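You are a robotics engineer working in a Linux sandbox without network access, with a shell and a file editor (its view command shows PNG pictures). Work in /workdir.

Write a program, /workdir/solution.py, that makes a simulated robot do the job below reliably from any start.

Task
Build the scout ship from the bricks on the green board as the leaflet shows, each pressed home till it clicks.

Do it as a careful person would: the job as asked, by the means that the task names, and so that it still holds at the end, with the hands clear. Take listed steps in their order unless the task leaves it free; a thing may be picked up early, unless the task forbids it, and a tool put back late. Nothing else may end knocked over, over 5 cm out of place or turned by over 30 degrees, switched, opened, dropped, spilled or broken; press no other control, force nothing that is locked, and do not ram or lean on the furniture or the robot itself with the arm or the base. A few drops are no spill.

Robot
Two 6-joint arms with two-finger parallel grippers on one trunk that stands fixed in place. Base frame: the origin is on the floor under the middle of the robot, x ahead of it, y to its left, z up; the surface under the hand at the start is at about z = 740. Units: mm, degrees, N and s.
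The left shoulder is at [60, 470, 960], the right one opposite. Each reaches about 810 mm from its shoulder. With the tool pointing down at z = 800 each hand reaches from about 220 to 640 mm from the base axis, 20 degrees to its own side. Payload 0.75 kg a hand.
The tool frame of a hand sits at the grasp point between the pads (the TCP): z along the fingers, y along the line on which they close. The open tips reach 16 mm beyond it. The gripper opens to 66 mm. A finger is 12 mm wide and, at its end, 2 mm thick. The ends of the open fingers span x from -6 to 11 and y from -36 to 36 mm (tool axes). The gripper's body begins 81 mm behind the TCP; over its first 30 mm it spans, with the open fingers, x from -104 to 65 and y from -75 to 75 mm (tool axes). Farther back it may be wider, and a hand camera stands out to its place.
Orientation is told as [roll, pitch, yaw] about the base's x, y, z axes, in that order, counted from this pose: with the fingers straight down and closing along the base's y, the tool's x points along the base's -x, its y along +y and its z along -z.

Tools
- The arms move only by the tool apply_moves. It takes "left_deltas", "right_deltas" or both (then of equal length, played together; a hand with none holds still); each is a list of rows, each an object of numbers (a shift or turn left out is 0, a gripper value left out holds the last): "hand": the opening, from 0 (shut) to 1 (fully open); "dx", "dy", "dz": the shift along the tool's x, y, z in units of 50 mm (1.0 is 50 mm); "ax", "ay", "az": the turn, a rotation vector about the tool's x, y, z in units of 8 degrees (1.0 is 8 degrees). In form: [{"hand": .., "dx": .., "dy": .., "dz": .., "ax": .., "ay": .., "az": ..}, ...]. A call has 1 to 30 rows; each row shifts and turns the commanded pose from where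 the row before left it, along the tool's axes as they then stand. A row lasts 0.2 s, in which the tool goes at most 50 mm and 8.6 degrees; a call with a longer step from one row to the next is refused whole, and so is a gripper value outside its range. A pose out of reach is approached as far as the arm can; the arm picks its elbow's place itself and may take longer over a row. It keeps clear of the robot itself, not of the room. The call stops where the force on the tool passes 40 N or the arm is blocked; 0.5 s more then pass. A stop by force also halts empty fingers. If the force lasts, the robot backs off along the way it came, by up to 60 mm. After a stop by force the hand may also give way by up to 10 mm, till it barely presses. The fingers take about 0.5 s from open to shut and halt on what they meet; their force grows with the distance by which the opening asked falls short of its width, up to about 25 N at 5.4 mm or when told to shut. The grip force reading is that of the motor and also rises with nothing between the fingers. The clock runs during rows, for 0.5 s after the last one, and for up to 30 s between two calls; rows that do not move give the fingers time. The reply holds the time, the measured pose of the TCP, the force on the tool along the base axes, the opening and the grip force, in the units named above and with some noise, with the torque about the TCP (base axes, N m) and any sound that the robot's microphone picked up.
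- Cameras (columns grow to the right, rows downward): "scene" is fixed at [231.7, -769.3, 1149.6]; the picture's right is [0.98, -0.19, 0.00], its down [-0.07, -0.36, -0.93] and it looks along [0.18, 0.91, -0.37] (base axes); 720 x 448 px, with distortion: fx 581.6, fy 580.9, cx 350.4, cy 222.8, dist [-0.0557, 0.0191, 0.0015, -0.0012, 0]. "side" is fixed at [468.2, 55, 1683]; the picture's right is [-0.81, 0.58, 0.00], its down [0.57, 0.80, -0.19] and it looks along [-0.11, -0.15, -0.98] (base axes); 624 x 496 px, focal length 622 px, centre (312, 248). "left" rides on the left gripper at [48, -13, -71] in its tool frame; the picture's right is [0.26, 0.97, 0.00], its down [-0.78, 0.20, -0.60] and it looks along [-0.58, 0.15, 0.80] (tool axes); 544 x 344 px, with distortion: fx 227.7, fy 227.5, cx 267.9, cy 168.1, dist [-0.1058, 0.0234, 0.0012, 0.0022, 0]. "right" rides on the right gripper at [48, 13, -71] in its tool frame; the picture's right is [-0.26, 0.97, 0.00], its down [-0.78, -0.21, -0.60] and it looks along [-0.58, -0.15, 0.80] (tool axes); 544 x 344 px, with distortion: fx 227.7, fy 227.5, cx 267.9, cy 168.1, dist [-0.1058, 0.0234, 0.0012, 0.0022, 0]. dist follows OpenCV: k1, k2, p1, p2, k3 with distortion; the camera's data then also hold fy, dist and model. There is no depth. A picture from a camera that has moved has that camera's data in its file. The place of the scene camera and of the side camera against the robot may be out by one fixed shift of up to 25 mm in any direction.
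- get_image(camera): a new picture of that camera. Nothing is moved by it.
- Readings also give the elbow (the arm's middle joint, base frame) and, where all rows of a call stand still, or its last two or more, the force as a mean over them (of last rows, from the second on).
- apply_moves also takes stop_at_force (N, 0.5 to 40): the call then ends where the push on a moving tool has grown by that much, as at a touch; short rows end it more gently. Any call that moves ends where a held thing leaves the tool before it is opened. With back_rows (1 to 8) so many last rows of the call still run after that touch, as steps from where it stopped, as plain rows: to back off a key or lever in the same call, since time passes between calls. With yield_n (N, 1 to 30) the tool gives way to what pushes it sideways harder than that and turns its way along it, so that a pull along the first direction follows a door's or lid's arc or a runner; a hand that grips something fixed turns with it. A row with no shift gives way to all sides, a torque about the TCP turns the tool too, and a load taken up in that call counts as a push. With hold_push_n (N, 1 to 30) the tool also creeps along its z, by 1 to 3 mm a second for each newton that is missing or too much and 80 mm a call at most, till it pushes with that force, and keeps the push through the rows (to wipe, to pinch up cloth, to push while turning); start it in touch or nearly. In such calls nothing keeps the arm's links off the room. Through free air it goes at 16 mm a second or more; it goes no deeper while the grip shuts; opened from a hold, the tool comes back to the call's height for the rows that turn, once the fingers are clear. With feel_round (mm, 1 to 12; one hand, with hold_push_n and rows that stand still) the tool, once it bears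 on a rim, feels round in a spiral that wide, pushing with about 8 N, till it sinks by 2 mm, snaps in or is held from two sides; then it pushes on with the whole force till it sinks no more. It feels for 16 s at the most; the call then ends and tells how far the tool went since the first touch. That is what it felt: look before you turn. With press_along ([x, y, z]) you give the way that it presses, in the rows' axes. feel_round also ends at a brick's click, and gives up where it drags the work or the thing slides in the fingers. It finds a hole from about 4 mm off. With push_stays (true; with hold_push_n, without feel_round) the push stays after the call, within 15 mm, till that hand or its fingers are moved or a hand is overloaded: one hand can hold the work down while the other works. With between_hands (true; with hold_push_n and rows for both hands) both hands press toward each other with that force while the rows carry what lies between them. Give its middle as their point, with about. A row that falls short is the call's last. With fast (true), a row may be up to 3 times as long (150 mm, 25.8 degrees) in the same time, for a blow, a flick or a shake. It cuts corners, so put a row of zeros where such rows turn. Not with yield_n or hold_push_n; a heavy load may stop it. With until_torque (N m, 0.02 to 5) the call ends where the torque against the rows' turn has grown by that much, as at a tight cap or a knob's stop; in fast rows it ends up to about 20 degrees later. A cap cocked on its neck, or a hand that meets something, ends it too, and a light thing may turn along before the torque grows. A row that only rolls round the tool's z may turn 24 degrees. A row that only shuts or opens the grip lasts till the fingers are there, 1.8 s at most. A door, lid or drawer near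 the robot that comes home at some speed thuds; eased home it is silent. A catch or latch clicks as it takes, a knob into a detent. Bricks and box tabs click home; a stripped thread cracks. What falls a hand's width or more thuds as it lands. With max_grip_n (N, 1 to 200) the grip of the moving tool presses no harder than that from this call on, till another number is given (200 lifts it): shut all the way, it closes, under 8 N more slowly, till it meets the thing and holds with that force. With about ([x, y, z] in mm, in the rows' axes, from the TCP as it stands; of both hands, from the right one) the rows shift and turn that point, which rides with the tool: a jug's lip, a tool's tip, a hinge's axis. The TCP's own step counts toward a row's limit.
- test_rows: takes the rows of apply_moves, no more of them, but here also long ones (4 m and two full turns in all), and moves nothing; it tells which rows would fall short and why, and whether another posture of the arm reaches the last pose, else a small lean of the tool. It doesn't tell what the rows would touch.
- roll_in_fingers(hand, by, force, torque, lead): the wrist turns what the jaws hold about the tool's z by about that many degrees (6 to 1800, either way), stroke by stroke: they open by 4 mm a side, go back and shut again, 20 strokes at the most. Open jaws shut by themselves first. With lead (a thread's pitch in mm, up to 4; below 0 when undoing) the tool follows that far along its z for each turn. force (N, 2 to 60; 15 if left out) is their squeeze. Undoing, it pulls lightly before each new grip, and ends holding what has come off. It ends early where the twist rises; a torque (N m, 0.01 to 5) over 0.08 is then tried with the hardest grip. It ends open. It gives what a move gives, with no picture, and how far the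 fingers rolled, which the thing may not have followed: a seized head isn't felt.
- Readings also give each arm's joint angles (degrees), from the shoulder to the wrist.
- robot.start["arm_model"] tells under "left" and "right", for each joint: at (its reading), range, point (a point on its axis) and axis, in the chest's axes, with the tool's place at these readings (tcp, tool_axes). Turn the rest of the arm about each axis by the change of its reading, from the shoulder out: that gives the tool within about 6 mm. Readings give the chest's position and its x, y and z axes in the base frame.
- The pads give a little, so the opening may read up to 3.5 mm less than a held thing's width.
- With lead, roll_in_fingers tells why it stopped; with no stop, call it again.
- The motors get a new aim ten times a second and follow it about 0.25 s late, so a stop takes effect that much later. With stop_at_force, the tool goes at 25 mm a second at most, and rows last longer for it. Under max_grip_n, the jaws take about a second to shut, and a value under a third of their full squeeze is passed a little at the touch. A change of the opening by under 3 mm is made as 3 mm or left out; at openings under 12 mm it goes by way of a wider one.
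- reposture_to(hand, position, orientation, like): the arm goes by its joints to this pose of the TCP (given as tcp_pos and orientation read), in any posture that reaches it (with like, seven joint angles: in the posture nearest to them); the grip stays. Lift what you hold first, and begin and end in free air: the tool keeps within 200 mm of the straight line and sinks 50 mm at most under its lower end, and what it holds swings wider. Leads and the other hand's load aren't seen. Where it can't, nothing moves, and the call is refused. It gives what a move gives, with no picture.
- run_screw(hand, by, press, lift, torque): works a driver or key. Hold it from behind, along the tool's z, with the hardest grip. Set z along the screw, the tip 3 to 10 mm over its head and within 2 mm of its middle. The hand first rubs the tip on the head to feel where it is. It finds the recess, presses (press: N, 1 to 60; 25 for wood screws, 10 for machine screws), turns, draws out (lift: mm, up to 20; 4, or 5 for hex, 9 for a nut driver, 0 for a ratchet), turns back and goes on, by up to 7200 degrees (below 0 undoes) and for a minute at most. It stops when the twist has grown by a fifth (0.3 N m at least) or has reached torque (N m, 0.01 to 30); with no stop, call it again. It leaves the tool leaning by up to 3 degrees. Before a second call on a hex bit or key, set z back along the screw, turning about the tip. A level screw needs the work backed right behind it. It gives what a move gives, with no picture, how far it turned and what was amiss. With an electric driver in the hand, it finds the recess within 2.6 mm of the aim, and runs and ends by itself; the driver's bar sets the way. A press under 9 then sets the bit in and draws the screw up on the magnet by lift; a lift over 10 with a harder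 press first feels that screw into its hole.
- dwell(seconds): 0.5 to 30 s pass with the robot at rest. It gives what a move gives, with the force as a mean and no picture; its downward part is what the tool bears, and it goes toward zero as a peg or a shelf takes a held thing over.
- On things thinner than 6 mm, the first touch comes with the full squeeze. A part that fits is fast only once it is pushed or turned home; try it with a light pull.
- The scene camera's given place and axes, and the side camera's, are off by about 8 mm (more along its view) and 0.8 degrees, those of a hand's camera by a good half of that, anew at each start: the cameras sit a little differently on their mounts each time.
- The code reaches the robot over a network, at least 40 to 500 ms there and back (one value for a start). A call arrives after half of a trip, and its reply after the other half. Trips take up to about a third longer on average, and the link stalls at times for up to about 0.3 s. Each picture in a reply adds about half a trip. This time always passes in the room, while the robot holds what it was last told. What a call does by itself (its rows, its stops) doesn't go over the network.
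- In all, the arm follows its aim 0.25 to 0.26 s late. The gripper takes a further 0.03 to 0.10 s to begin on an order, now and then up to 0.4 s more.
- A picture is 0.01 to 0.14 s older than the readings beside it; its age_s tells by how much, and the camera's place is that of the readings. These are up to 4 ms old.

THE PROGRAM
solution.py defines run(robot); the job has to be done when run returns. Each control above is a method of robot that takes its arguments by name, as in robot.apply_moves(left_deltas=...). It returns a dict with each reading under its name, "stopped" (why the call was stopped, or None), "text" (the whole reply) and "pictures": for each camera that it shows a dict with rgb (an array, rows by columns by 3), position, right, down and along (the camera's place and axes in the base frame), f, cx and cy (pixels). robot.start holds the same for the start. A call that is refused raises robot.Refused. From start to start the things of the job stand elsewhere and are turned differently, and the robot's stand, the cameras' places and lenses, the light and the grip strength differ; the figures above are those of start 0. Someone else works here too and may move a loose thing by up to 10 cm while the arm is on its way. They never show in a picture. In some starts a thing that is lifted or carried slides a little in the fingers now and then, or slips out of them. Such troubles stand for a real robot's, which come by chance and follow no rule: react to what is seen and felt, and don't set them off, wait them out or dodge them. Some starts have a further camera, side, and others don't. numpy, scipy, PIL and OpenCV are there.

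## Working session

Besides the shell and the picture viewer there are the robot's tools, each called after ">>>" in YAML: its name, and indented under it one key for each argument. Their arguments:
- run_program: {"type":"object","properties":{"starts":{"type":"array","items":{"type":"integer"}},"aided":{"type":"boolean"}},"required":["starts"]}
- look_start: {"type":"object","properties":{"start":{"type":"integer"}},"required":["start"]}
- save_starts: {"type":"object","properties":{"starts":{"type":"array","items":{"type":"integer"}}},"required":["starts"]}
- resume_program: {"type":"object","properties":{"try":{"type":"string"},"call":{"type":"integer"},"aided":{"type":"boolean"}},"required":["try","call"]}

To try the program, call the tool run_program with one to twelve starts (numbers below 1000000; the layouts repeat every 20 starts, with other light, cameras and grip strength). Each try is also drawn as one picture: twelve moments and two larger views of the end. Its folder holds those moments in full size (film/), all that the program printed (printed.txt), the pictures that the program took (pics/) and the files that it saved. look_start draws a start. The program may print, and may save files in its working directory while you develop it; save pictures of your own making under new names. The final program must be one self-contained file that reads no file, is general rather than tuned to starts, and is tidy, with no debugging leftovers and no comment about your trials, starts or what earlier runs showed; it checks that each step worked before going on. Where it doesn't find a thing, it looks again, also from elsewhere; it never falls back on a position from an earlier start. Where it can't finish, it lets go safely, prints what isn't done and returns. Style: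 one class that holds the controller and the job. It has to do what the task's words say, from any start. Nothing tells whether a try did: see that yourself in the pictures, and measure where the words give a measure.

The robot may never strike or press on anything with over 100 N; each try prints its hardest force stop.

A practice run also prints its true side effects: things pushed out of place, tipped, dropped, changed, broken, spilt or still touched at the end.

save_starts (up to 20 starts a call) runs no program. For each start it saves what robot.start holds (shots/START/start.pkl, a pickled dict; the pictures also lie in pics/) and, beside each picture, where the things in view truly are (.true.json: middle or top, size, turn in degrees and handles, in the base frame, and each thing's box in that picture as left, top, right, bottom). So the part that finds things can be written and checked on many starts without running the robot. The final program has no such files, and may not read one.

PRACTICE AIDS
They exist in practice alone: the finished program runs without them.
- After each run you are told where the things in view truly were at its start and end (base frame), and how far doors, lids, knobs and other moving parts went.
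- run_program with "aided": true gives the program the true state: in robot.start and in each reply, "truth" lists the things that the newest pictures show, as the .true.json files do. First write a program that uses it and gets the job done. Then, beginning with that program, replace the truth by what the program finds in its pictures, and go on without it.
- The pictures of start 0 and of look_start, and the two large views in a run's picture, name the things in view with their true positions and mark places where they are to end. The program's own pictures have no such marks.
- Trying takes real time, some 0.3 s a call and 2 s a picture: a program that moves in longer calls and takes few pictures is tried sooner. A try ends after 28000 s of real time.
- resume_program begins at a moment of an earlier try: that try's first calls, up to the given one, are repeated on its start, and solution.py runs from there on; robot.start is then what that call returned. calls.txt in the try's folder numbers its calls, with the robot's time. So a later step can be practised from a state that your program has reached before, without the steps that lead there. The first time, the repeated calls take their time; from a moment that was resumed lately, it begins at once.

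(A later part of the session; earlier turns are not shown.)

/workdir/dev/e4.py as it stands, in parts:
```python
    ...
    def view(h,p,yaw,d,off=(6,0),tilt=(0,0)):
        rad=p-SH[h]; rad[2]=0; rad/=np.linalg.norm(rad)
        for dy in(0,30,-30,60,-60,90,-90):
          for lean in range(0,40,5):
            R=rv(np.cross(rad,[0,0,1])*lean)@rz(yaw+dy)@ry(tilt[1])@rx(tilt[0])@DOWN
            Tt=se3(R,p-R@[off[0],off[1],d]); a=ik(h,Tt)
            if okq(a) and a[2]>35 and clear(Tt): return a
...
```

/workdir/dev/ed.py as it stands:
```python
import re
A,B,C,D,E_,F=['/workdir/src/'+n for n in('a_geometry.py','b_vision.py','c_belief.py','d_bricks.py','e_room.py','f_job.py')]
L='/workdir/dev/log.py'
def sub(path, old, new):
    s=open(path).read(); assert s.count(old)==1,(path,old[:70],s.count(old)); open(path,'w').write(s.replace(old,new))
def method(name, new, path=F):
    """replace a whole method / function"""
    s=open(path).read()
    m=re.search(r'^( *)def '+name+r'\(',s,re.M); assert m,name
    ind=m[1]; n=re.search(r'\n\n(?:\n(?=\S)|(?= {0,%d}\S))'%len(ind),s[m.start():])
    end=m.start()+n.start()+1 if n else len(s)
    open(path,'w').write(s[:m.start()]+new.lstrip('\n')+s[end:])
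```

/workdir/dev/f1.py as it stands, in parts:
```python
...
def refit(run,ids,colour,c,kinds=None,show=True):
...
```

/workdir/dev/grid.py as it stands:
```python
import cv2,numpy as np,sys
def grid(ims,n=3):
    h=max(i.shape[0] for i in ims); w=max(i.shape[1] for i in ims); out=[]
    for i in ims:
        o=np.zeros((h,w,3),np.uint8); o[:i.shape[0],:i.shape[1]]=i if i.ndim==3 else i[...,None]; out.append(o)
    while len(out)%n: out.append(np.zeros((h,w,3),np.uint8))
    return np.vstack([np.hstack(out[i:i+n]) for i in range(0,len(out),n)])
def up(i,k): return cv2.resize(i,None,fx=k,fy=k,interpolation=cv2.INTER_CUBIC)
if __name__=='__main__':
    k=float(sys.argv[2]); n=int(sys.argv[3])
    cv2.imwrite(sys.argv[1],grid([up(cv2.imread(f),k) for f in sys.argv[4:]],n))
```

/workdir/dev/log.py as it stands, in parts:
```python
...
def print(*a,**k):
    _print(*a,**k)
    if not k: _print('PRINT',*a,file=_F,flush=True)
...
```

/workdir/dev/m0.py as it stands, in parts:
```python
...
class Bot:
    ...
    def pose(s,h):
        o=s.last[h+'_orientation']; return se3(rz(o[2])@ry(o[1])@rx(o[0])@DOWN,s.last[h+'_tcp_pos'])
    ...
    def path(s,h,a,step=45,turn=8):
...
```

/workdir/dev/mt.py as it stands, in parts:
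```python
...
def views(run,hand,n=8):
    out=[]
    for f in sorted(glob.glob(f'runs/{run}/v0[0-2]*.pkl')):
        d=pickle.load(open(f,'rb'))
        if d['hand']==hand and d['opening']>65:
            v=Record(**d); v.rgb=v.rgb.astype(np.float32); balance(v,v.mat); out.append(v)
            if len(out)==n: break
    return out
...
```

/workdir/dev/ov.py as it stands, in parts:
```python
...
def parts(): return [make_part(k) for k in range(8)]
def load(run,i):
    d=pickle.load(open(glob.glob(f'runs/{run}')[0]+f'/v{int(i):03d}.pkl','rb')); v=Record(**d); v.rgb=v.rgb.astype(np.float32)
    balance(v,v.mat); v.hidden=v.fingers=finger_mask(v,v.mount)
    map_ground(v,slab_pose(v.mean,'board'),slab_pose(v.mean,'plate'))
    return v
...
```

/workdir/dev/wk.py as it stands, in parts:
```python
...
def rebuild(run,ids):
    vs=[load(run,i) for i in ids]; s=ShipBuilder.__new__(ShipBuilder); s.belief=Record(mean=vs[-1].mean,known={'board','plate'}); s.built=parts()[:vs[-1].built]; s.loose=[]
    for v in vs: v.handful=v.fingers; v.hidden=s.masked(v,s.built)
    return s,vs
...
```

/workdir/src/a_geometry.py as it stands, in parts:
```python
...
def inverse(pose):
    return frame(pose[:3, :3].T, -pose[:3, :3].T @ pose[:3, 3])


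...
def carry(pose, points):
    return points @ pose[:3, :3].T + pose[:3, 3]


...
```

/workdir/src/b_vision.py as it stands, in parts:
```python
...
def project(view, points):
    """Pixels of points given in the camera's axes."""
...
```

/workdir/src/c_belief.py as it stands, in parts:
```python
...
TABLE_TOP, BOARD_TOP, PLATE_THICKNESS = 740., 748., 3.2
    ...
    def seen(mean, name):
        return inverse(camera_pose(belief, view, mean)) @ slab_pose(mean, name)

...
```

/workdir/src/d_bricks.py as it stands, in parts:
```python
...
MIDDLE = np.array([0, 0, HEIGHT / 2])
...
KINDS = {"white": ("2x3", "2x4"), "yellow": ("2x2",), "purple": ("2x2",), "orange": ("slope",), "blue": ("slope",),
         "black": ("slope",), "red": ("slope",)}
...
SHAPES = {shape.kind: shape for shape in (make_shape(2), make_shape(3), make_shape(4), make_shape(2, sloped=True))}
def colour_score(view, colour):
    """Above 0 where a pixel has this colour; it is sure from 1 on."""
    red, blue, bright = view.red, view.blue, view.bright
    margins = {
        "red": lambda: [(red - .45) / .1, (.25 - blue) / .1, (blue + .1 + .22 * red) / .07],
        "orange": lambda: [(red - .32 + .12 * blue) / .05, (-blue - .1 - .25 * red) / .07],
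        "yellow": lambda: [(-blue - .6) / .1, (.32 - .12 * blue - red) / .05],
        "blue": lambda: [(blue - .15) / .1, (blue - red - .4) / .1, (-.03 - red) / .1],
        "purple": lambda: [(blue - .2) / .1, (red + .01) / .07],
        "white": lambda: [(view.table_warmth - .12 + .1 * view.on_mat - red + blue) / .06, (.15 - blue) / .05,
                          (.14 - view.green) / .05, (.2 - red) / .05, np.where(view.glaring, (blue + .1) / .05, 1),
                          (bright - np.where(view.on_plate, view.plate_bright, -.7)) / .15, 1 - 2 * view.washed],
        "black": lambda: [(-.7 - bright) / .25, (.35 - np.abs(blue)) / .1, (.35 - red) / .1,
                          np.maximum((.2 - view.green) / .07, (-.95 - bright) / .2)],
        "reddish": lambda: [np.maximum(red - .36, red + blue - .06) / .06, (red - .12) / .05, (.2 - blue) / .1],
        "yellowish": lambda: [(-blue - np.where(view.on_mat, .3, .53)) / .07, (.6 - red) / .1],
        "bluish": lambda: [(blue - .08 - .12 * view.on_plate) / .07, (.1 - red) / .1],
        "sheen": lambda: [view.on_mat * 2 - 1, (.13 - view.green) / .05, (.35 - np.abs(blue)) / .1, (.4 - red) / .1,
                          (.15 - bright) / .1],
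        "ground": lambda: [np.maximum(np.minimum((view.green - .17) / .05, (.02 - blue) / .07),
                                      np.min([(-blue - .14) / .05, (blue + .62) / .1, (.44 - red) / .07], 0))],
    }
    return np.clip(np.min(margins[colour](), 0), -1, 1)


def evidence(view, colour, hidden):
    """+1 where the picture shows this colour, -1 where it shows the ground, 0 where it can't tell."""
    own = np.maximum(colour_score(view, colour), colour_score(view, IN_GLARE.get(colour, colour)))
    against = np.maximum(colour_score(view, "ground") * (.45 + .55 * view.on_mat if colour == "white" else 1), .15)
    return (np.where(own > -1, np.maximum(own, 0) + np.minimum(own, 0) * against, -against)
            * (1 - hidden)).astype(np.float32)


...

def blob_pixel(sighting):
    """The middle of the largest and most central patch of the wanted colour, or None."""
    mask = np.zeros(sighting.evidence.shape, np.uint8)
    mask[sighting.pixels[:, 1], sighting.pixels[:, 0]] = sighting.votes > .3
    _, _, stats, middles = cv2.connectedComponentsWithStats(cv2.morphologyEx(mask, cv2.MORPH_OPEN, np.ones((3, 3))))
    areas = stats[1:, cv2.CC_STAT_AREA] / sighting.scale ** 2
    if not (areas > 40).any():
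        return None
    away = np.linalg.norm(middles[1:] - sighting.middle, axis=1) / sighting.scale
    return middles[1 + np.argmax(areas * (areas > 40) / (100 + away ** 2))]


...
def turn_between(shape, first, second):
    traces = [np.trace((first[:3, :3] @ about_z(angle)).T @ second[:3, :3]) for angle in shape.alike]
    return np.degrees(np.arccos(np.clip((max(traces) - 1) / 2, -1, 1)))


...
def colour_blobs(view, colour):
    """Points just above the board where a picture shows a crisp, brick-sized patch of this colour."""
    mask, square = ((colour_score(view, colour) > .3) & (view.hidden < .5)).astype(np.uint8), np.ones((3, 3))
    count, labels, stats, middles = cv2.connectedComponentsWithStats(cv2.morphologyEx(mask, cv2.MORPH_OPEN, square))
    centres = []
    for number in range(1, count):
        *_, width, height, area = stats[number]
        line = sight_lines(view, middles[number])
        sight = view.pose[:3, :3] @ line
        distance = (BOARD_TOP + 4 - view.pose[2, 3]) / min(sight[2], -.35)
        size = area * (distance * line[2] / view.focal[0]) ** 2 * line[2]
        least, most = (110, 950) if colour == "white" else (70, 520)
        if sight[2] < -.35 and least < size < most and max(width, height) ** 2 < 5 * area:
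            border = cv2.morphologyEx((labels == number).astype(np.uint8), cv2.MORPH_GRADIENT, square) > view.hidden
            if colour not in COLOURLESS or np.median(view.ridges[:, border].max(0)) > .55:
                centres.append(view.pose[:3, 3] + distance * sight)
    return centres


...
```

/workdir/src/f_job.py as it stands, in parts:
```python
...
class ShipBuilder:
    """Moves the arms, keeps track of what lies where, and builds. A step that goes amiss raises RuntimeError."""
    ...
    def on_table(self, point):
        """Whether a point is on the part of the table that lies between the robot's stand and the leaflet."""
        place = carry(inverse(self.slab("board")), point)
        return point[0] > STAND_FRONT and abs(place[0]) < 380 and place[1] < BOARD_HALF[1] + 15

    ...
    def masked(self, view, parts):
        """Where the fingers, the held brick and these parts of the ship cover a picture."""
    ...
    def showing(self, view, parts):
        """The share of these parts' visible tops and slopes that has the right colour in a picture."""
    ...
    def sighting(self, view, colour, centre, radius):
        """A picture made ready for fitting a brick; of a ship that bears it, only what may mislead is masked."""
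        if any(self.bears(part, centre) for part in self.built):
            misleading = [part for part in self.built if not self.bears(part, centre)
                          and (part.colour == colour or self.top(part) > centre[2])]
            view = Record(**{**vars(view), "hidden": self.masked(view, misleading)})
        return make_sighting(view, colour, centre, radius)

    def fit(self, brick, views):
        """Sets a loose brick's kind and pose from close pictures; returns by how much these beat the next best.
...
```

```bash
cd /workdir; cat > dev/c2.py <<'E'
import sys; sys.path.insert(0,'dev')
from ov import *
import os
for run in sorted(glob.glob('runs/05[37]_start*')):
    run=os.path.basename(run); n=len(glob.glob(f'runs/{run}/v*.pkl')); out={}
    for i in range(2,min(n,62),2):
        v=load(run,i); m=(v.on_mat>v.hidden)&(v.green>.12)
        if m.sum()>5000: out.setdefault(v.hand[0],[]).append([np.median(v.red[m])+.357,np.median(v.blue[m])+.145,np.median(v.rgb[m][:,1])]); out['m'+v.hand[0]]=v.mat
    print(run,*[f"| {h} {out['m'+h].round()} med {np.median(out[h],0)} sd {np.std(out[h],0)[:2]}" for h in 'lr' if h in out])
E
python3 dev/c2.py
```

```text
053_start130 | l [103. 146. 121.] med [  0.02   0.01 141.5 ] sd [0.   0.01] | r [ 98. 143. 123.] med [  0.02   0.   137.5 ] sd [0.   0.01]
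053_start131 | l [108. 155. 137.] med [  0.03   0.01 135.  ] sd [0.01 0.02] | r [112. 149. 125.] med [  0.04  -0.01 133.  ] sd [0.01 0.02]
053_start132 | l [110. 156. 132.] med [  0.01   0.01 150.  ] sd [0.01 0.01] | r [120. 156. 121.] med [  0.02  -0.   149.  ] sd [0. 0.]
053_start133 | l [134. 177. 145.] med [  0.     0.01 180.5 ] sd [0.01 0.02] | r [126. 170. 138.] med [  0.01   0.   165.5 ] sd [0.01 0.01]
053_start134 | l [106. 144. 119.] med [  0.01   0.01 124.  ] sd [0. 0.] | r [ 75. 109.  92.] med [  0.02   0.01 120.5 ] sd [0.01 0.01]
053_start135 | l [108. 156. 142.] med [  0.01   0.01 150.  ] sd [0. 0.] | r [137. 184. 160.] med [  0.01   0.   169.  ] sd [0. 0.]
053_start136 | l [102. 148. 131.] med [  0.02   0.01 143.  ] sd [0. 0.] | r [114. 162. 141.] med [  0.02   0.   171.5 ] sd [0. 0.]
053_start137 | l [134. 186. 164.] med [  0.01   0.01 177.  ] sd [0.01 0.01] | r [149. 183. 149.] med [  0.01   0.   172.  ] sd [0. 0.]
053_start138 | l [105. 153. 136.] med [  0.01   0.03 152.  ] sd [0.01 0.01] | r [111. 161. 143.] med [  0.01  -0.   146.  ] sd [0.01 0.01]
053_start139 | l [109. 159. 139.] med [  0.01   0.   151.  ] sd [0.   0.01] | r [112. 161. 136.] med [  0.01  -0.   147.  ] sd [0. 0.]
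053_start140 | l [ 99. 137. 118.] med [  0.01   0.01 131.  ] sd [0.02 0.01] | r [ 99. 138. 117.] med [  0.03  -0.   127.  ] sd [0.01 0.01]
053_start141 | l [120. 167. 142.] med [  0.02   0.01 165.  ] sd [0.   0.01] | r [125. 166. 140.] med [  0.01  -0.01 155.  ] sd [0.   0.01]
057_start142 | l [115. 156. 130.] med [  0.02   0.01 141.5 ] sd [0. 0.] | r [118. 160. 134.] med [  0.02   0.01 160.  ] sd [0.01 0.01]
057_start143 | l [138. 179. 142.] med [  0.02   0.01 189.5 ] sd [0. 0.] | r [113. 153. 123.] med [  0.04  -0.   175.  ] sd [0.01 0.01]
057_start144 | l [ 94. 131. 107.] med [  0.02   0.02 123.  ] sd [0.01 0.01] | r [114. 161. 135.] med [  0.02   0.   150.  ] sd [0.01 0.01]
057_start145 | l [ 96. 139. 123.] med [  0.02   0.01 140.  ] sd [0.01 0.01] | r [ 95. 134. 112.] med [  0.03   0.   126.  ] sd [0.01 0.01]
057_start146 | l [156. 182. 142.] med [  0.02   0.   162.5 ] sd [0. 0.] | r [114. 153. 124.] med [  0.03   0.02 182.  ] sd [0. 0.]
057_start147 | l [130. 170. 142.] med [ -0.02   0.   136.5 ] sd [0.01 0.02] | r [111. 152. 130.] med [  0.01  -0.01 146.5 ] sd [0.01 0.01]
057_start148 | l [ 92. 125. 109.] med [  0.01   0.   132.  ] sd [0.02 0.02] | r [ 89. 128. 110.] med [  0.02   0.   118.  ] sd [0.01 0.01]
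057_start149 | l [ 98. 141. 119.] med [  0.01   0.01 145.5 ] sd [0.01 0.  ] | r [113. 156. 130.] med [  0.03  -0.02 154.  ] sd [0. 0.]
057_start155 | l [108. 153. 134.] med [  0.01   0.01 141.  ] sd [0.01 0.01] | r [111. 159. 141.] med [  0.02  -0.   151.  ] sd [0.01 0.02]
057_start159 | l [108. 152. 129.] med [  0.01   0.01 155.5 ] sd [0.01 0.  ] | r [114. 158. 136.] med [  0.02   0.   160.  ] sd [0. 0.]
057_start175 | l [176. 235. 197.] med [  0.01   0.01 224.  ] sd [0.01 0.01] | r [166. 212. 174.] med [ -0.01  -0.   200.  ] sd [0.01 0.01]
057_start179 | l [ 98. 147. 133.] med [  0.01   0.01 136.  ] sd [0.01 0.  ] | r [ 94. 136. 120.] med [  0.02   0.   142.5 ] sd [0. 0.]
```

```bash
cd /workdir; cat dev/wk.py | head -30; ls dev | tr '\n' ' '; du -sh runs; df -h . | tail -1
```

```text
"""wk.py pattern: refits every logged white inspection with both kinds"""
import sys,re,json; sys.path.insert(0,'dev')
from ov import *
from multiprocessing import Pool
def truth(layout):
    out={}
    for f in glob.glob(f'shots/{layout}/pics/*.true.json'):
        d=json.load(open(f)); d=d if isinstance(d,list) else d.get('things',d)
        for t in d:
            if t['name'].startswith('white'): out['2x4' if 'four' in t['name'] else '2x3']=np.array(t['centre'])
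    return out
def cases(run):
    out=[];views=[];k=-1;group=None;last=None
    for l in open(f'runs/{run}/o.txt'):
        if l.startswith('====='): k+=1
        if l.startswith('  view'): views.append(int(l.split()[1]))
        if l.startswith('  fit white') and 'None' not in l:
            c=np.array(re.findall(r'\[([^\]]*)\]',l)[0].split(),float)
            if out and np.linalg.norm((out[-1][2]-c)[:2])<12 and views[-1]==out[-1][1][-1]+1 and len(out[-1][1])<4: out.append((run,out[-1][1]+[views[-1]],c,k))
            else: out.append((run,views[-2:],c,k))
    return out
def rebuild(run,ids):
    vs=[load(run,i) for i in ids]; s=ShipBuilder.__new__(ShipBuilder); s.belief=Record(mean=vs[-1].mean,known={'board','plate'}); s.built=parts()[:vs[-1].built]; s.loose=[]
    for v in vs: v.handful=v.fingers; v.hidden=s.masked(v,s.built)
    return s,vs
def one(case):
    run,ids,c,k=case; s,vs=rebuild(run,ids); T=truth(int(run.split('start')[1])%20)
    kind=min(T,key=lambda n:np.linalg.norm((T[n]-c)[:2])); d=np.linalg.norm((T[kind]-c)[:2])
    if k>0: kind='2x3'
    elif d>14: kind='?'
a1.py a2.py base.py bb.py bf.py bf2.py blob.py c1.py c2.py cal1.py cal4.pkl cal6.pkl cal9.pkl cases.pkl cases.py col.py col2.py crops.py cs.py e1.py e2.py e3.py e4.py e5.py e6.py e7.py ed.py f1.py f2.py f3.py f4.py fing.py g1.py gl.py grid.py h1.py h2.py k1.py k2.py ld.py lg.sh lo.py log.py m0.py m2.py maps.py mk.sh mont.py mt.pkl mt.py near.py ov.py p1.py plat.py pm.py pr.py pushes.py px.py raw.py s2.py sc.py sf.py sh.py show.py snap.py so.py sov.py summ.py sv.py t1.py t2.py t3.py t4.py t5.py t6.py t7.py tl.py v0.py wk.py wks.py ws.py x1.py x10.py x11.py x2.py x3.py x4.py x5.py x6.py x7.py x8.py x9.py xrun.py 11G	runs
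/dev/vda        252G   13G   69G  16% /
```

```bash
cd /workdir; cp -r src bak/src_057; python3 dev/f1.py
```

```text
057_start142 [33, 34] -> None
  centre [441.74  58.72 750.67] levels [748.0] True
   2x3 -59 True 90 [439.75  58.37 759.93] {'white': np.int64(914), 'yellow': np.int64(0), 'purple': np.int64(0), 'orange': np.int64(0), 'blue': np.int64(0), 'black': np.int64(168), 'red': np.int64(0)}
   2x3 -59 True 90 [439.75  58.37 759.93] {'white': np.int64(914), 'yellow': np.int64(0), 'purple': np.int64(0), 'orange': np.int64(0), 'blue': np.int64(0), 'black': np.int64(168), 'red': np.int64(0)}
   2x3 -65 True 90 [440.53  58.06 759.91] {'white': np.int64(948), 'yellow': np.int64(0), 'purple': np.int64(0), 'orange': np.int64(0), 'blue': np.int64(0), 'black': np.int64(159), 'red': np.int64(0)}
   2x3 -65 True 90 [440.53  58.06 759.91] {'white': np.int64(948), 'yellow': np.int64(0), 'purple': np.int64(0), 'orange': np.int64(0), 'blue': np.int64(0), 'black': np.int64(159), 'red': np.int64(0)}
057_start142 [40, 41] -> None
  centre [441.65  58.65 750.07] levels [748.0] True
   2x3 -36 True 90 [439.96  57.33 759.92] {'white': np.int64(940), 'yellow': np.int64(0), 'purple': np.int64(0), 'orange': np.int64(0), 'blue': np.int64(0), 'black': np.int64(199), 'red': np.int64(0)}
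   2x3 -36 True 90 [439.96  57.33 759.92] {'white': np.int64(940), 'yellow': np.int64(0), 'purple': np.int64(0), 'orange': np.int64(0), 'blue': np.int64(0), 'black': np.int64(199), 'red': np.int64(0)}
   2x3 -55 True 90 [439.85  58.05 759.91] {'white': np.int64(927), 'yellow': np.int64(0), 'purple': np.int64(0), 'orange': np.int64(0), 'blue': np.int64(0), 'black': np.int64(194), 'red': np.int64(0)}
   2x3 -55 True 90 [439.85  58.05 759.91] {'white': np.int64(927), 'yellow': np.int64(0), 'purple': np.int64(0), 'orange': np.int64(0), 'blue': np.int64(0), 'black': np.int64(194), 'red': np.int64(0)}
```

View /workdir/view/a.png

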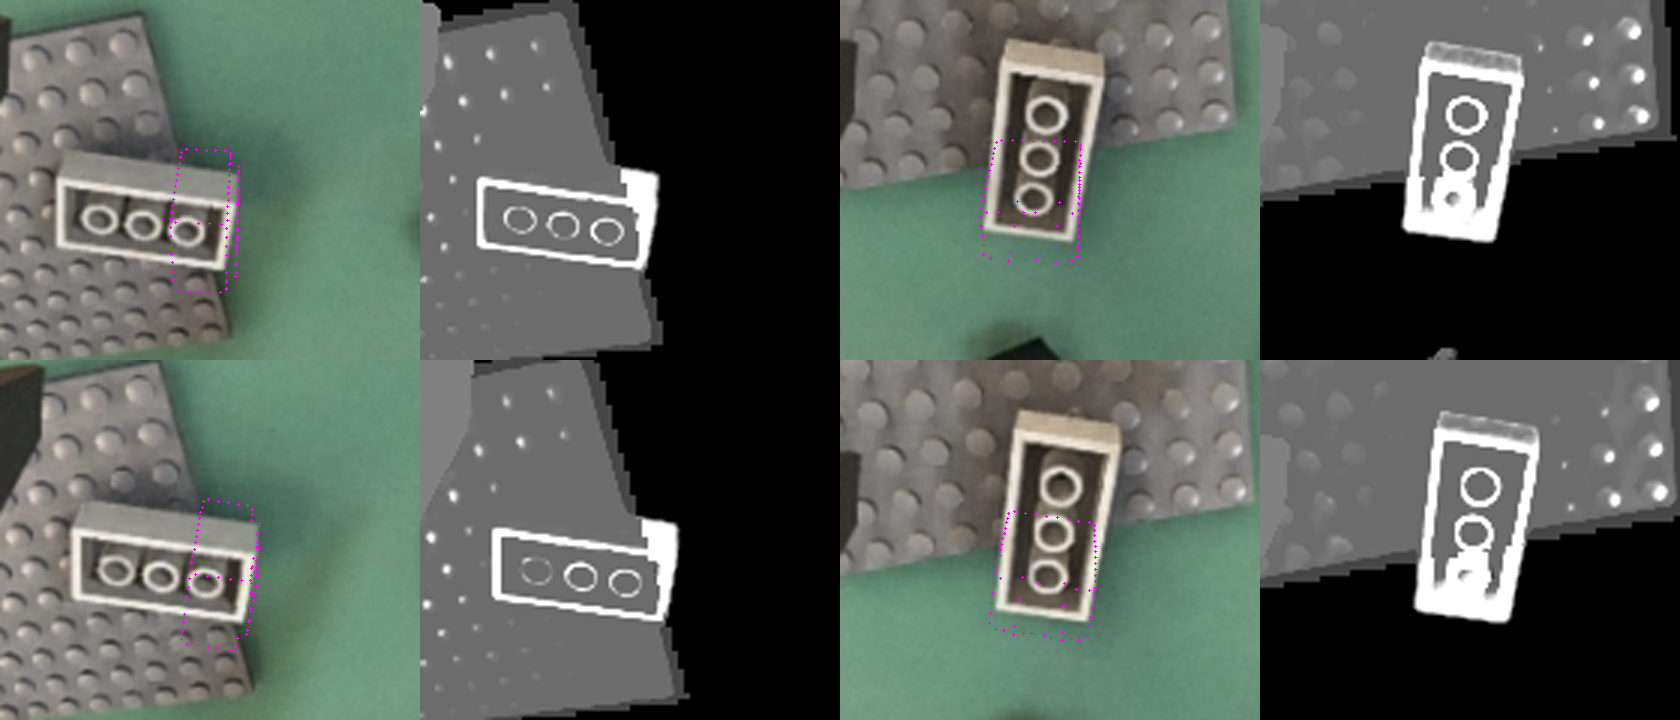

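```bash
cd /workdir; python3 - <<'E'
import sys; sys.path.insert(0,'dev')
from ed import *
sub(D,'''def blob_pixel(sighting):''','''def solid(mask, scale):
    """A mask, of so many pixels a mm, without its specks and with holes the size of a brick's hollow filled."""
    _, labels, stats, _ = cv2.connectedComponentsWithStats((mask == 0).astype(np.uint8), connectivity=4)
    filled = (mask > 0) | (stats[:, cv2.CC_STAT_AREA] < 450 * scale ** 2)[labels]
    return cv2.morphologyEx(filled.astype(np.uint8), cv2.MORPH_OPEN, np.ones((3, 3)))


def blob_pixel(sighting):''')
sub(D,'''cv2.connectedComponentsWithStats(cv2.morphologyEx(mask, cv2.MORPH_OPEN, np.ones((3, 3))))''','''cv2.connectedComponentsWithStats(solid(mask, sighting.scale))''')
sub(D,'''    mask, square = ((colour_score(view, colour) > .3) & (view.hidden < .5)).astype(np.uint8), np.ones((3, 3))
    count, labels, stats, middles = cv2.connectedComponentsWithStats(cv2.morphologyEx(mask, cv2.MORPH_OPEN, square))
    centres = []
''','''    mask = solid((colour_score(view, colour) > .3) & (view.hidden < .5), view.focal[0] / (view.pose[2, 3] - BOARD_TOP))
    count, labels, stats, middles = cv2.connectedComponentsWithStats(mask)
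    centres, square = [], np.ones((3, 3))
''')
sub(D,'''        "reddish": lambda: [np.maximum(red - .36, red + blue - .06) / .06, (red - .12) / .05, (.2 - blue) / .1],
''','''        "reddish": lambda: [np.where((view.on_mat + view.on_plate > 0) & (bright > -.15), red - .1 + .15 * blue,
                                     np.maximum(red - .36, red + blue - .06)) / .06, (red - .12) / .05,
                            (.2 - blue) / .1],
''')
E
python3 dev/f1.py | cut -c1-80; python3 dev/c1.py | grep mat
cat > dev/f5.py <<'E'
import sys; sys.path.insert(0,'dev')
from f1 import *
ims=refit('057_start175',[36,37],'orange',[512.5,-55.9,752])+refit('057_start175',[45,46],'orange',[510,-55,752])
s,vs=rebuild('057_start175',[164,165,166,167]); s.built=parts()[:3]
for v in vs: s.belief.mean=v.mean; print(s.showing(v,[parts()[2]]))
E
python3 dev/f5.py | cut -c1-200
```

```text
057_start142 [33, 34] -> None
  centre [441.7   57.54 748.42] levels [748.0, 752.9000000000001] True
   2x3 -54 True 90 [440.39  57.71 759.9 ] {'white': np.int64(959), 'yellow': np.
   2x3 -54 True 90 [440.39  57.71 759.9 ] {'white': np.int64(959), 'yellow': np.
   2x3 -58 True 90 [439.81  58.28 759.94] {'white': np.int64(905), 'yellow': np.
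   2x3 -58 True 90 [439.81  58.28 759.94] {'white': np.int64(905), 'yellow': np.
057_start142 [40, 41] -> 185.88645782197284
  centre [434.    50.14 760.75] levels [748.0, 752.9000000000001] True
   2x4 298 True 180 [433.27  50.02 759.68] {'white': np.int64(1705), 'yellow': n
   2x4 298 True 180 [433.27  50.02 759.68] {'white': np.int64(1705), 'yellow': n
   2x4 246 False 174 [432.84  50.16 760.37] {'white': np.int64(1701), 'yellow': 
   2x4 246 False 174 [432.84  50.16 760.37] {'white': np.int64(1702), 'yellow': 
   mat [165.64 211.84 174.08] warm 0.22 ev>0 0.99 ground 0.24
   mat [165.64 211.84 174.08] warm 0.3 ev>0 0.98 ground 0.5
   mat [165.64 211.84 174.08] warm 0.3 ev>0 1.0 ground 0.64
   mat [165.64 211.84 174.08] warm 0.22 ev>0 0.96 ground 0.78
   mat [165.64 211.84 174.08] warm 0.3 ev>0 0.99 ground 0.21
   mat [165.64 211.84 174.08] warm 0.22 ev>0 1.0 ground 0.75
057_start175 [36, 37] -> 129.09414625105936
  centre [513.47 -58.53 750.78] levels [748.0] False
   slope 198 True 0 [513.17 -57.53 753.02] {'white': np.int64(3), 'yellow': np.int64(66), 'purple': np.int64(0), 'orange': np.int64(568), 'blue': np.int64(0), 'black': np.int64(0), 'red': np.int64(0)}
   slope 69 True 140 [512.8  -58.68 751.99] {'white': np.int64(6), 'yellow': np.int64(67), 'purple': np.int64(0), 'orange': np.int64(567), 'blue': np.int64(0), 'black': np.int64(0), 'red': np.int64(0)
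   slope 60 True 0 [513.21 -57.5  752.92] {'white': np.int64(15), 'yellow': np.int64(67), 'purple': np.int64(0), 'orange': np.int64(568), 'blue': np.int64(0), 'black': np.int64(0), 'red': np.int64(0)}
   slope 5 True 140 [512.9  -57.64 751.99] {'white': np.int64(15), 'yellow': np.int64(66), 'purple': np.int64(0), 'orange': np.int64(567), 'blue': np.int64(0), 'black': np.int64(0), 'red': np.int64(0)
057_start175 [45, 46] -> 107.99727447863563
  centre [511.77 -58.89 752.5 ] levels [748.0] False
   slope 194 True 0 [512.31 -57.05 753.07] {'white': np.int64(0), 'yellow': np.int64(9), 'purple': np.int64(0), 'orange': np.int64(363), 'blue': np.int64(0), 'black': np.int64(0), 'red': np.int64(0)}
   slope 86 True 140 [512.38 -57.98 751.98] {'white': np.int64(8), 'yellow': np.int64(8), 'purple': np.int64(0), 'orange': np.int64(362), 'blue': np.int64(0), 'black': np.int64(0), 'red': np.int64(0)}
   slope 63 True 90 [512.14 -59.75 756.01] {'white': np.int64(17), 'yellow': np.int64(7), 'purple': np.int64(0), 'orange': np.int64(339), 'blue': np.int64(0), 'black': np.int64(0), 'red': np.int64(0)}
   slope 34 True 0 [511.52 -57.06 752.94] {'white': np.int64(20), 'yellow': np.int64(9), 'purple': np.int64(0), 'orange': np.int64(363), 'blue': np.int64(0), 'black': np.int64(0), 'red': np.int64(0)}
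0.9387755102040817
0.9795918367346939
0.9183673469387755
1.0
```

```bash
cd /workdir; python3 - <<'E'
import sys; sys.path.insert(0,'dev')
from ed import *
sub(D,'''    mask = np.zeros(sighting.evidence.shape, np.uint8)
    mask[sighting.pixels[:, 1], sighting.pixels[:, 0]] = sighting.votes > .3
    _, _, stats, middles = cv2.connectedComponentsWithStats(solid(mask, sighting.scale))
''','''    mask, at = np.zeros(sighting.evidence.shape, np.uint8), (sighting.pixels[:, 1], sighting.pixels[:, 0])
    mask[at] = solid(sighting.evidence > .3, sighting.scale)[at]
    _, _, stats, middles = cv2.connectedComponentsWithStats(mask)
''')
sub(D,'''(mask == 0).astype(np.uint8), connectivity=4)
    filled = (mask > 0) | (''','''(~mask).astype(np.uint8), connectivity=4)
    filled = mask | (''')
E
python3 dev/f1.py | cut -c1-80
cat > dev/rg.py <<'E'
"""rg.py srcdir out pattern...: refits logged inspections and counts blobs"""
import sys,re,os,glob,pickle; sys.path.insert(0,'dev')
import ov
for n in sorted(glob.glob(sys.argv[1]+'/*.py')): exec(compile(open(n).read(),n,'exec'),vars(ov))
from ov import *
def cases(run):
    out=[];views=[];prev=''
    for l in open(f'runs/{run}/o.txt'):
        if l.startswith('  view'): views.append(int(l.split()[1]))
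        if l.startswith('  fit ') and prev.startswith('  view'):
            c=np.array(re.findall(r'\[([^\]]*)\]',l)[0].split(),float)
            if not(out and views[-1]==out[-1][1][-1]+1): out.append((run,views[-2:],l.split()[1],c))
        prev=l
    return out[:12]
res={}
for pat in sys.argv[3:]:
  for run in sorted(glob.glob('runs/'+pat)):
    for run,ids,col,c in cases(os.path.basename(run)):
        vs=[ov.load(run,i) for i in ids]; s=ShipBuilder.__new__(ShipBuilder); s.belief=Record(mean=vs[-1].mean,known={'board','plate'}); s.built=parts()[:vs[-1].built]; s.loose=[]
        for v in vs: v.handful=v.fingers; v.hidden=s.masked(v,s.built)
        b=Record(colour=col,centre=c.copy(),pose=None,shape=None,kinds=KINDS[col])
        r=s.fit(b,vs)
        blobs=[(k,p) for v in vs for k in KINDS for p in colour_blobs(v,k) if s.on_table(p) and np.linalg.norm(p-v.pose[:3,3])<400]
        res[run,tuple(ids),col]=(r,b.pose,b.shape and b.shape.kind,blobs)
pickle.dump(res,open(sys.argv[2],'wb'))
E
export OMP_NUM_THREADS=1 OPENBLAS_NUM_THREADS=1
(time timeout 560 python3 dev/rg.py bak/src_057 dev/rg_old.pkl '057_start1[4-7]?') 2>&1 | grep real &
(time timeout 560 python3 dev/rg.py src dev/rg_new.pkl '057_start1[4-7]?') 2>&1 | tail -5; wait
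```

```text
057_start142 [33, 34] -> 128.37014249892815
  centre [434.76  50.99 759.8 ] levels [748.0, 752.9000000000001] True
   2x4 310 True 180 [433.03  50.21 759.74] {'white': np.int64(1672), 'yellow': n
   2x4 310 True 180 [433.03  50.21 759.74] {'white': np.int64(1672), 'yellow': n
   2x3 182 True 180 [435.58  53.18 759.62] {'white': np.int64(1301), 'yellow': n
   2x3 182 True 180 [435.58  53.18 759.62] {'white': np.int64(1301), 'yellow': n
057_start142 [40, 41] -> 185.88645782197284
  centre [434.    50.14 760.75] levels [748.0, 752.9000000000001] True
   2x4 298 True 180 [433.27  50.02 759.68] {'white': np.int64(1705), 'yellow': n
   2x4 298 True 180 [433.27  50.02 759.68] {'white': np.int64(1705), 'yellow': n
   2x4 246 False 174 [432.84  50.16 760.37] {'white': np.int64(1701), 'yellow': 
   2x4 246 False 174 [432.84  50.16 760.37] {'white': np.int64(1702), 'yellow': 
real	3m32.050s

real	3m45.642s
user	3m43.149s
sys	0m0.263s
```

```bash
cd /workdir; cat > dev/rgc.py <<'E'
import sys; sys.path.insert(0,'dev')
from ov import *
a,b=(pickle.load(open(f'dev/rg_{k}.pkl','rb')) for k in('old','new'))
n=0; extra=[]; lost=[]
for k in a:
    x,y=a[k],b[k]; n+=1
    if (x[0] is None)!=(y[0] is None): print(k,x[0],y[0])
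    elif x[0] is not None:
        d=np.linalg.norm(carry(x[1],MIDDLE)-carry(y[1],MIDDLE)); t=turn_between(SHAPES[x[2]],x[1],y[1])
        if d>.5 or t>3 or x[2]!=y[2] or y[0]<x[0]-15: print(k,round(x[0]),round(y[0]),round(d,1),round(t),x[2],y[2])
    extra+=[(k[:2],c,p.round()) for c,p in y[3] if not any(c==c2 and np.linalg.norm(p-p2)<8 for c2,p2 in x[3])]
    lost+=[(k[:2],c,p.round()) for c,p in x[3] if not any(c==c2 and np.linalg.norm(p-p2)<8 for c2,p2 in y[3])]
print(n,sum(len(x[3]) for x in a.values()),'extra',len(extra),'lost',len(lost))
for e in extra[:25]: print('+',e)
for e in lost[:25]: print('-',e)
E
python3 dev/rgc.py
```

```text
('057_start142', (33, 34), 'white') None 128.37014249892815
('057_start142', (40, 41), 'white') None 185.88645782197284
('057_start142', (43, 44), 'white') None 117.5561153470623
('057_start142', (51, 52), 'white') None 204.84556444655743
('057_start142', (72, 73), 'white') None 197.2776425915929
('057_start142', (76, 77), 'white') None 85.20802190731197
('057_start142', (85, 86), 'white') None 195.5291434349723
('057_start175', (36, 37), 'orange') None 129.09414625105936
('057_start175', (45, 46), 'orange') None 107.99727447863563
('057_start175', (63, 64), 'orange') None 88.39294454724859
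('057_start175', (75, 76), 'orange') None 109.5325741779896
('057_start175', (82, 83), 'orange') None 112.8001781910353
144 876 extra 51 lost 2
+ (('057_start142', (33, 34)), 'white', array([439.,  45., 752.]))
+ (('057_start142', (33, 34)), 'white', array([441., 249., 752.]))
+ (('057_start142', (40, 41)), 'white', array([439.,  45., 752.]))
+ (('057_start142', (43, 44)), 'white', array([437.,  53., 752.]))
+ (('057_start142', (43, 44)), 'white', array([437.,  44., 752.]))
+ (('057_start142', (51, 52)), 'white', array([440.,  46., 752.]))
+ (('057_start142', (51, 52)), 'white', array([440., 249., 752.]))
+ (('057_start142', (72, 73)), 'white', array([439.,  44., 752.]))
+ (('057_start142', (76, 77)), 'white', array([436.,  44., 752.]))
+ (('057_start142', (85, 86)), 'white', array([437.,  45., 752.]))
+ (('057_start143', (77, 78)), 'white', array([316.,  -1., 752.]))
+ (('057_start143', (77, 78)), 'white', array([319.,   0., 752.]))
+ (('057_start144', (21, 22)), 'white', array([305.,  82., 752.]))
+ (('057_start144', (28, 29)), 'white', array([302., 103., 752.]))
+ (('057_start144', (61, 62)), 'white', array([293., 102., 752.]))
+ (('057_start144', (61, 62)), 'white', array([299., 101., 752.]))
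+ (('057_start146', (59, 60)), 'white', array([499., 175., 752.]))
+ (('057_start147', (21, 22)), 'white', array([425., 161., 752.]))
+ (('057_start147', (27, 28)), 'white', array([424., 154., 752.]))
+ (('057_start147', (48, 49)), 'white', array([426., 167., 752.]))
+ (('057_start147', (48, 49)), 'white', array([427., 162., 752.]))
+ (('057_start148', (22, 23)), 'blue', array([311., 152., 752.]))
+ (('057_start148', (27, 28)), 'white', array([ 422., -190.,  752.]))
+ (('057_start148', (67, 68)), 'white', array([311., 162., 752.]))
+ (('057_start148', (67, 68)), 'white', array([307., 164., 752.]))
- (('057_start142', (43, 44)), 'white', array([443.,  61., 752.]))
- (('057_start146', (76, 77)), 'black', array([198., -77., 752.]))
```

```bash
cd /workdir; cat > dev/rgv.py <<'E'
import sys; sys.path.insert(0,'dev')
from ov import *
a,b=(pickle.load(open(f'dev/rg_{k}.pkl','rb')) for k in('old','new'))
ims=[];seen=[]
for k in a:
    for c,p in b[k][3]:
        if not any(c==c2 and np.linalg.norm(p-p2)<8 for c2,p2 in a[k][3]) and not any(r==k[0] and np.linalg.norm(p-q)<25 for r,q in seen):
            seen.append((k[0],p))
            for i in k[1]:
                v=load(k[0],i); v.handful=v.fingers
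                if any(np.linalg.norm(q-p)<6 for q in colour_blobs(v,c)):
                    x,y=project(v,carry(inverse(v.pose),p)).astype(int); im=cv2.getRectSubPix(v.rgb.astype(np.uint8)[:,:,::-1].copy(),(90,70),(float(x),float(y))); im=up(im,3).copy()
                    cv2.putText(im,f'{k[0][-3:]} {i} {c}',(4,16),0,.6,(0,0,255),2); ims.append(im); break
cv2.imwrite('view/a.png',grid(ims,5))
E
python3 dev/rgv.py
```

```text
(no output)
```

View /workdir/view/a.png

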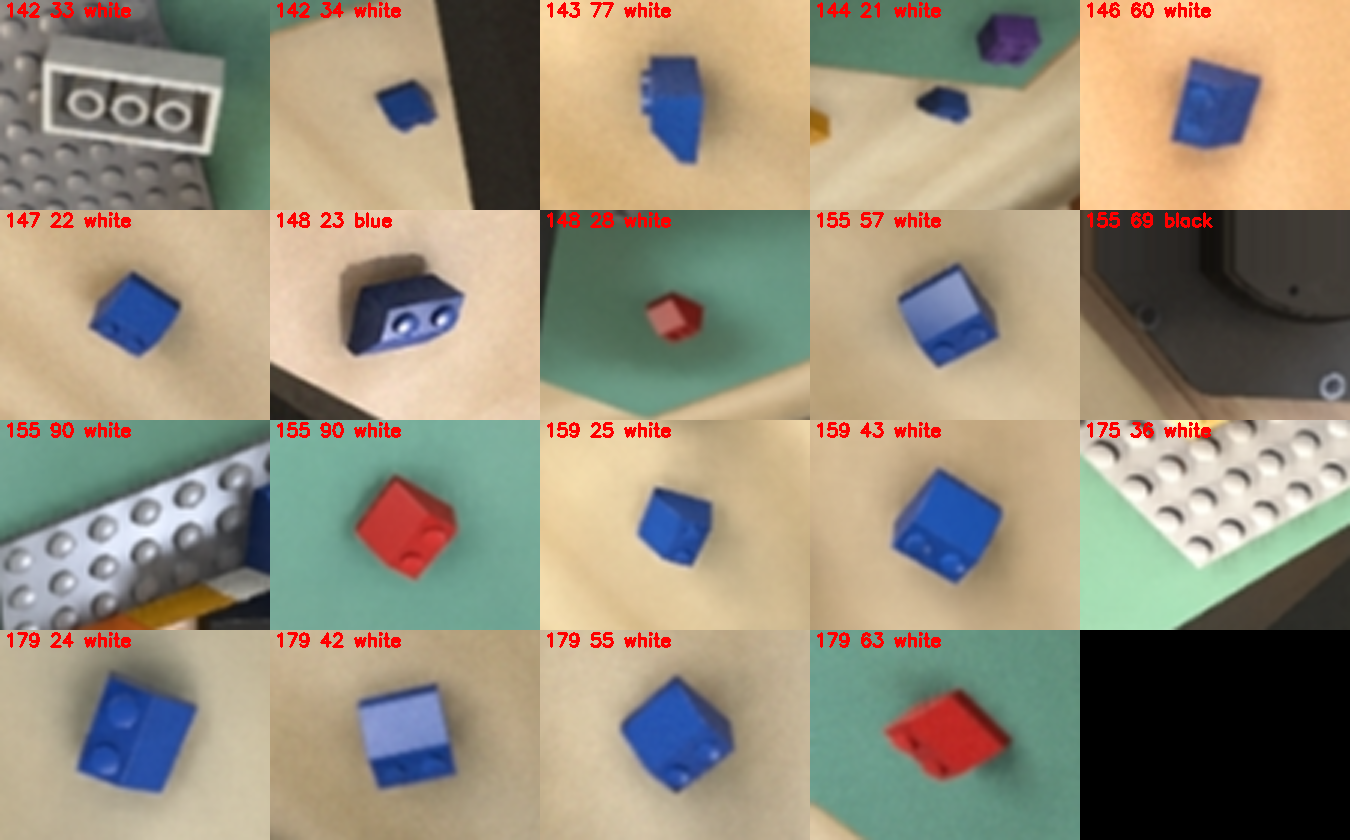

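```bash
cd /workdir; python3 - <<'E'
import sys; sys.path.insert(0,'dev')
from ed import *
method('solid','''
def solid(view, mask, scale):
    """A mask, of so many pixels a mm, without its specks and with the dull hollow of an upturned brick filled."""
    _, labels, stats, _ = cv2.connectedComponentsWithStats((~mask).astype(np.uint8), connectivity=4)
    hollow = (stats[:, cv2.CC_STAT_AREA] < 450 * scale ** 2)[labels] & (view.blue < .12) & (view.red < .35)
    return cv2.morphologyEx((mask | hollow).astype(np.uint8), cv2.MORPH_OPEN, np.ones((3, 3)))
''',D)
sub(D,'solid(sighting.evidence > .3, sighting.scale)','solid(sighting.view, sighting.evidence > .3, sighting.scale)')
sub(D,'''    mask = solid((colour_score(view, colour) > .3) & (view.hidden < .5), view.focal[0] / (view.pose[2, 3] - BOARD_TOP))
    count, labels, stats, middles = cv2.connectedComponentsWithStats(mask)
''','''    mask, scale = (colour_score(view, colour) > .3) & (view.hidden < .5), view.focal[0] / (view.pose[2, 3] - BOARD_TOP)
    count, labels, stats, middles = cv2.connectedComponentsWithStats(solid(view, mask, scale))
''')
E
sed -n '/^def solid/,/^def attitudes/p' src/d_bricks.py
export OMP_NUM_THREADS=1 OPENBLAS_NUM_THREADS=1
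timeout 560 python3 dev/rg.py src dev/rg_new.pkl '057_start1[4-7]?'; python3 dev/rgc.py | grep -v start142; python3 dev/rgc.py | grep -c "^('057_start142"
```

```text
def solid(view, mask, scale):
    """A mask, of so many pixels a mm, without its specks and with the dull hollow of an upturned brick filled."""
    _, labels, stats, _ = cv2.connectedComponentsWithStats((~mask).astype(np.uint8), connectivity=4)
    hollow = (stats[:, cv2.CC_STAT_AREA] < 450 * scale ** 2)[labels] & (view.blue < .12) & (view.red < .35)
    return cv2.morphologyEx((mask | hollow).astype(np.uint8), cv2.MORPH_OPEN, np.ones((3, 3)))


def blob_pixel(sighting):
    """The middle of the largest and most central patch of the wanted colour, or None."""
    mask, at = np.zeros(sighting.evidence.shape, np.uint8), (sighting.pixels[:, 1], sighting.pixels[:, 0])
    mask[at] = solid(sighting.view, sighting.evidence > .3, sighting.scale)[at]
    _, _, stats, middles = cv2.connectedComponentsWithStats(mask)
    areas = stats[1:, cv2.CC_STAT_AREA] / sighting.scale ** 2
    if not (areas > 40).any():
        return None
    away = np.linalg.norm(middles[1:] - sighting.middle, axis=1) / sighting.scale
    return middles[1 + np.argmax(areas * (areas > 40) / (100 + away ** 2))]


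def attitudes(shape, flat):
('057_start175', (36, 37), 'orange') None 129.09414625105936
('057_start175', (45, 46), 'orange') None 107.99727447863563
('057_start175', (63, 64), 'orange') None 88.39294454724859
('057_start175', (75, 76), 'orange') None 109.5325741779896
('057_start175', (82, 83), 'orange') None 112.8001781910353
144 876 extra 11 lost 2
+ (('057_start155', (69, 70)), 'black', array([250., -49., 752.]))
+ (('057_start155', (89, 90)), 'white', array([420., -83., 752.]))
+ (('057_start175', (36, 37)), 'white', array([ 423., -108.,  752.]))
- (('057_start146', (76, 77)), 'black', array([198., -77., 752.]))
7
```

```bash
cd /workdir; grep -n "PRESS\|pushed\|spot\|LET_GO\|PRINT\|slid\|landed" runs/057_start142/o.txt | head -30 | cut -c1-150
```

```text
38:LET_GO t=96
67:  landed [ 0.97 -1.16  1.7 ] inhand [-0.17  0.13] [-0.7, 0.9, 7.7]
72:  slid t=145 [0 0] [0.19 0.25 1.3 ] [-0.7, -0.8, 5.7]
83:  pushed t=156 inf [-0.35  0.46 -1.99 -0.49 -0.41 -0.05] clicks 0
84:LET_GO t=156
86:PRESS t=160
90:  spot [0.8 0. ]
104:  pushed t=175 inf [1.16 0.86 1.42] clicks 0
109:  spot [ 1.2 -0.4]
124:  pushed t=195 inf [-10.38   1.32  -0.19] clicks 0
129:  spot [0.8 0.4]
142:  pushed t=214 inf [11.48 -3.73  0.1 ] clicks 0
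147:PRINT white brick: it has come off its seat
317:PRINT no white brick of the right kind was found
318:PRINT Not done: these bricks are not built in: white, yellow, orange, blue, blue, white, black, red.
```

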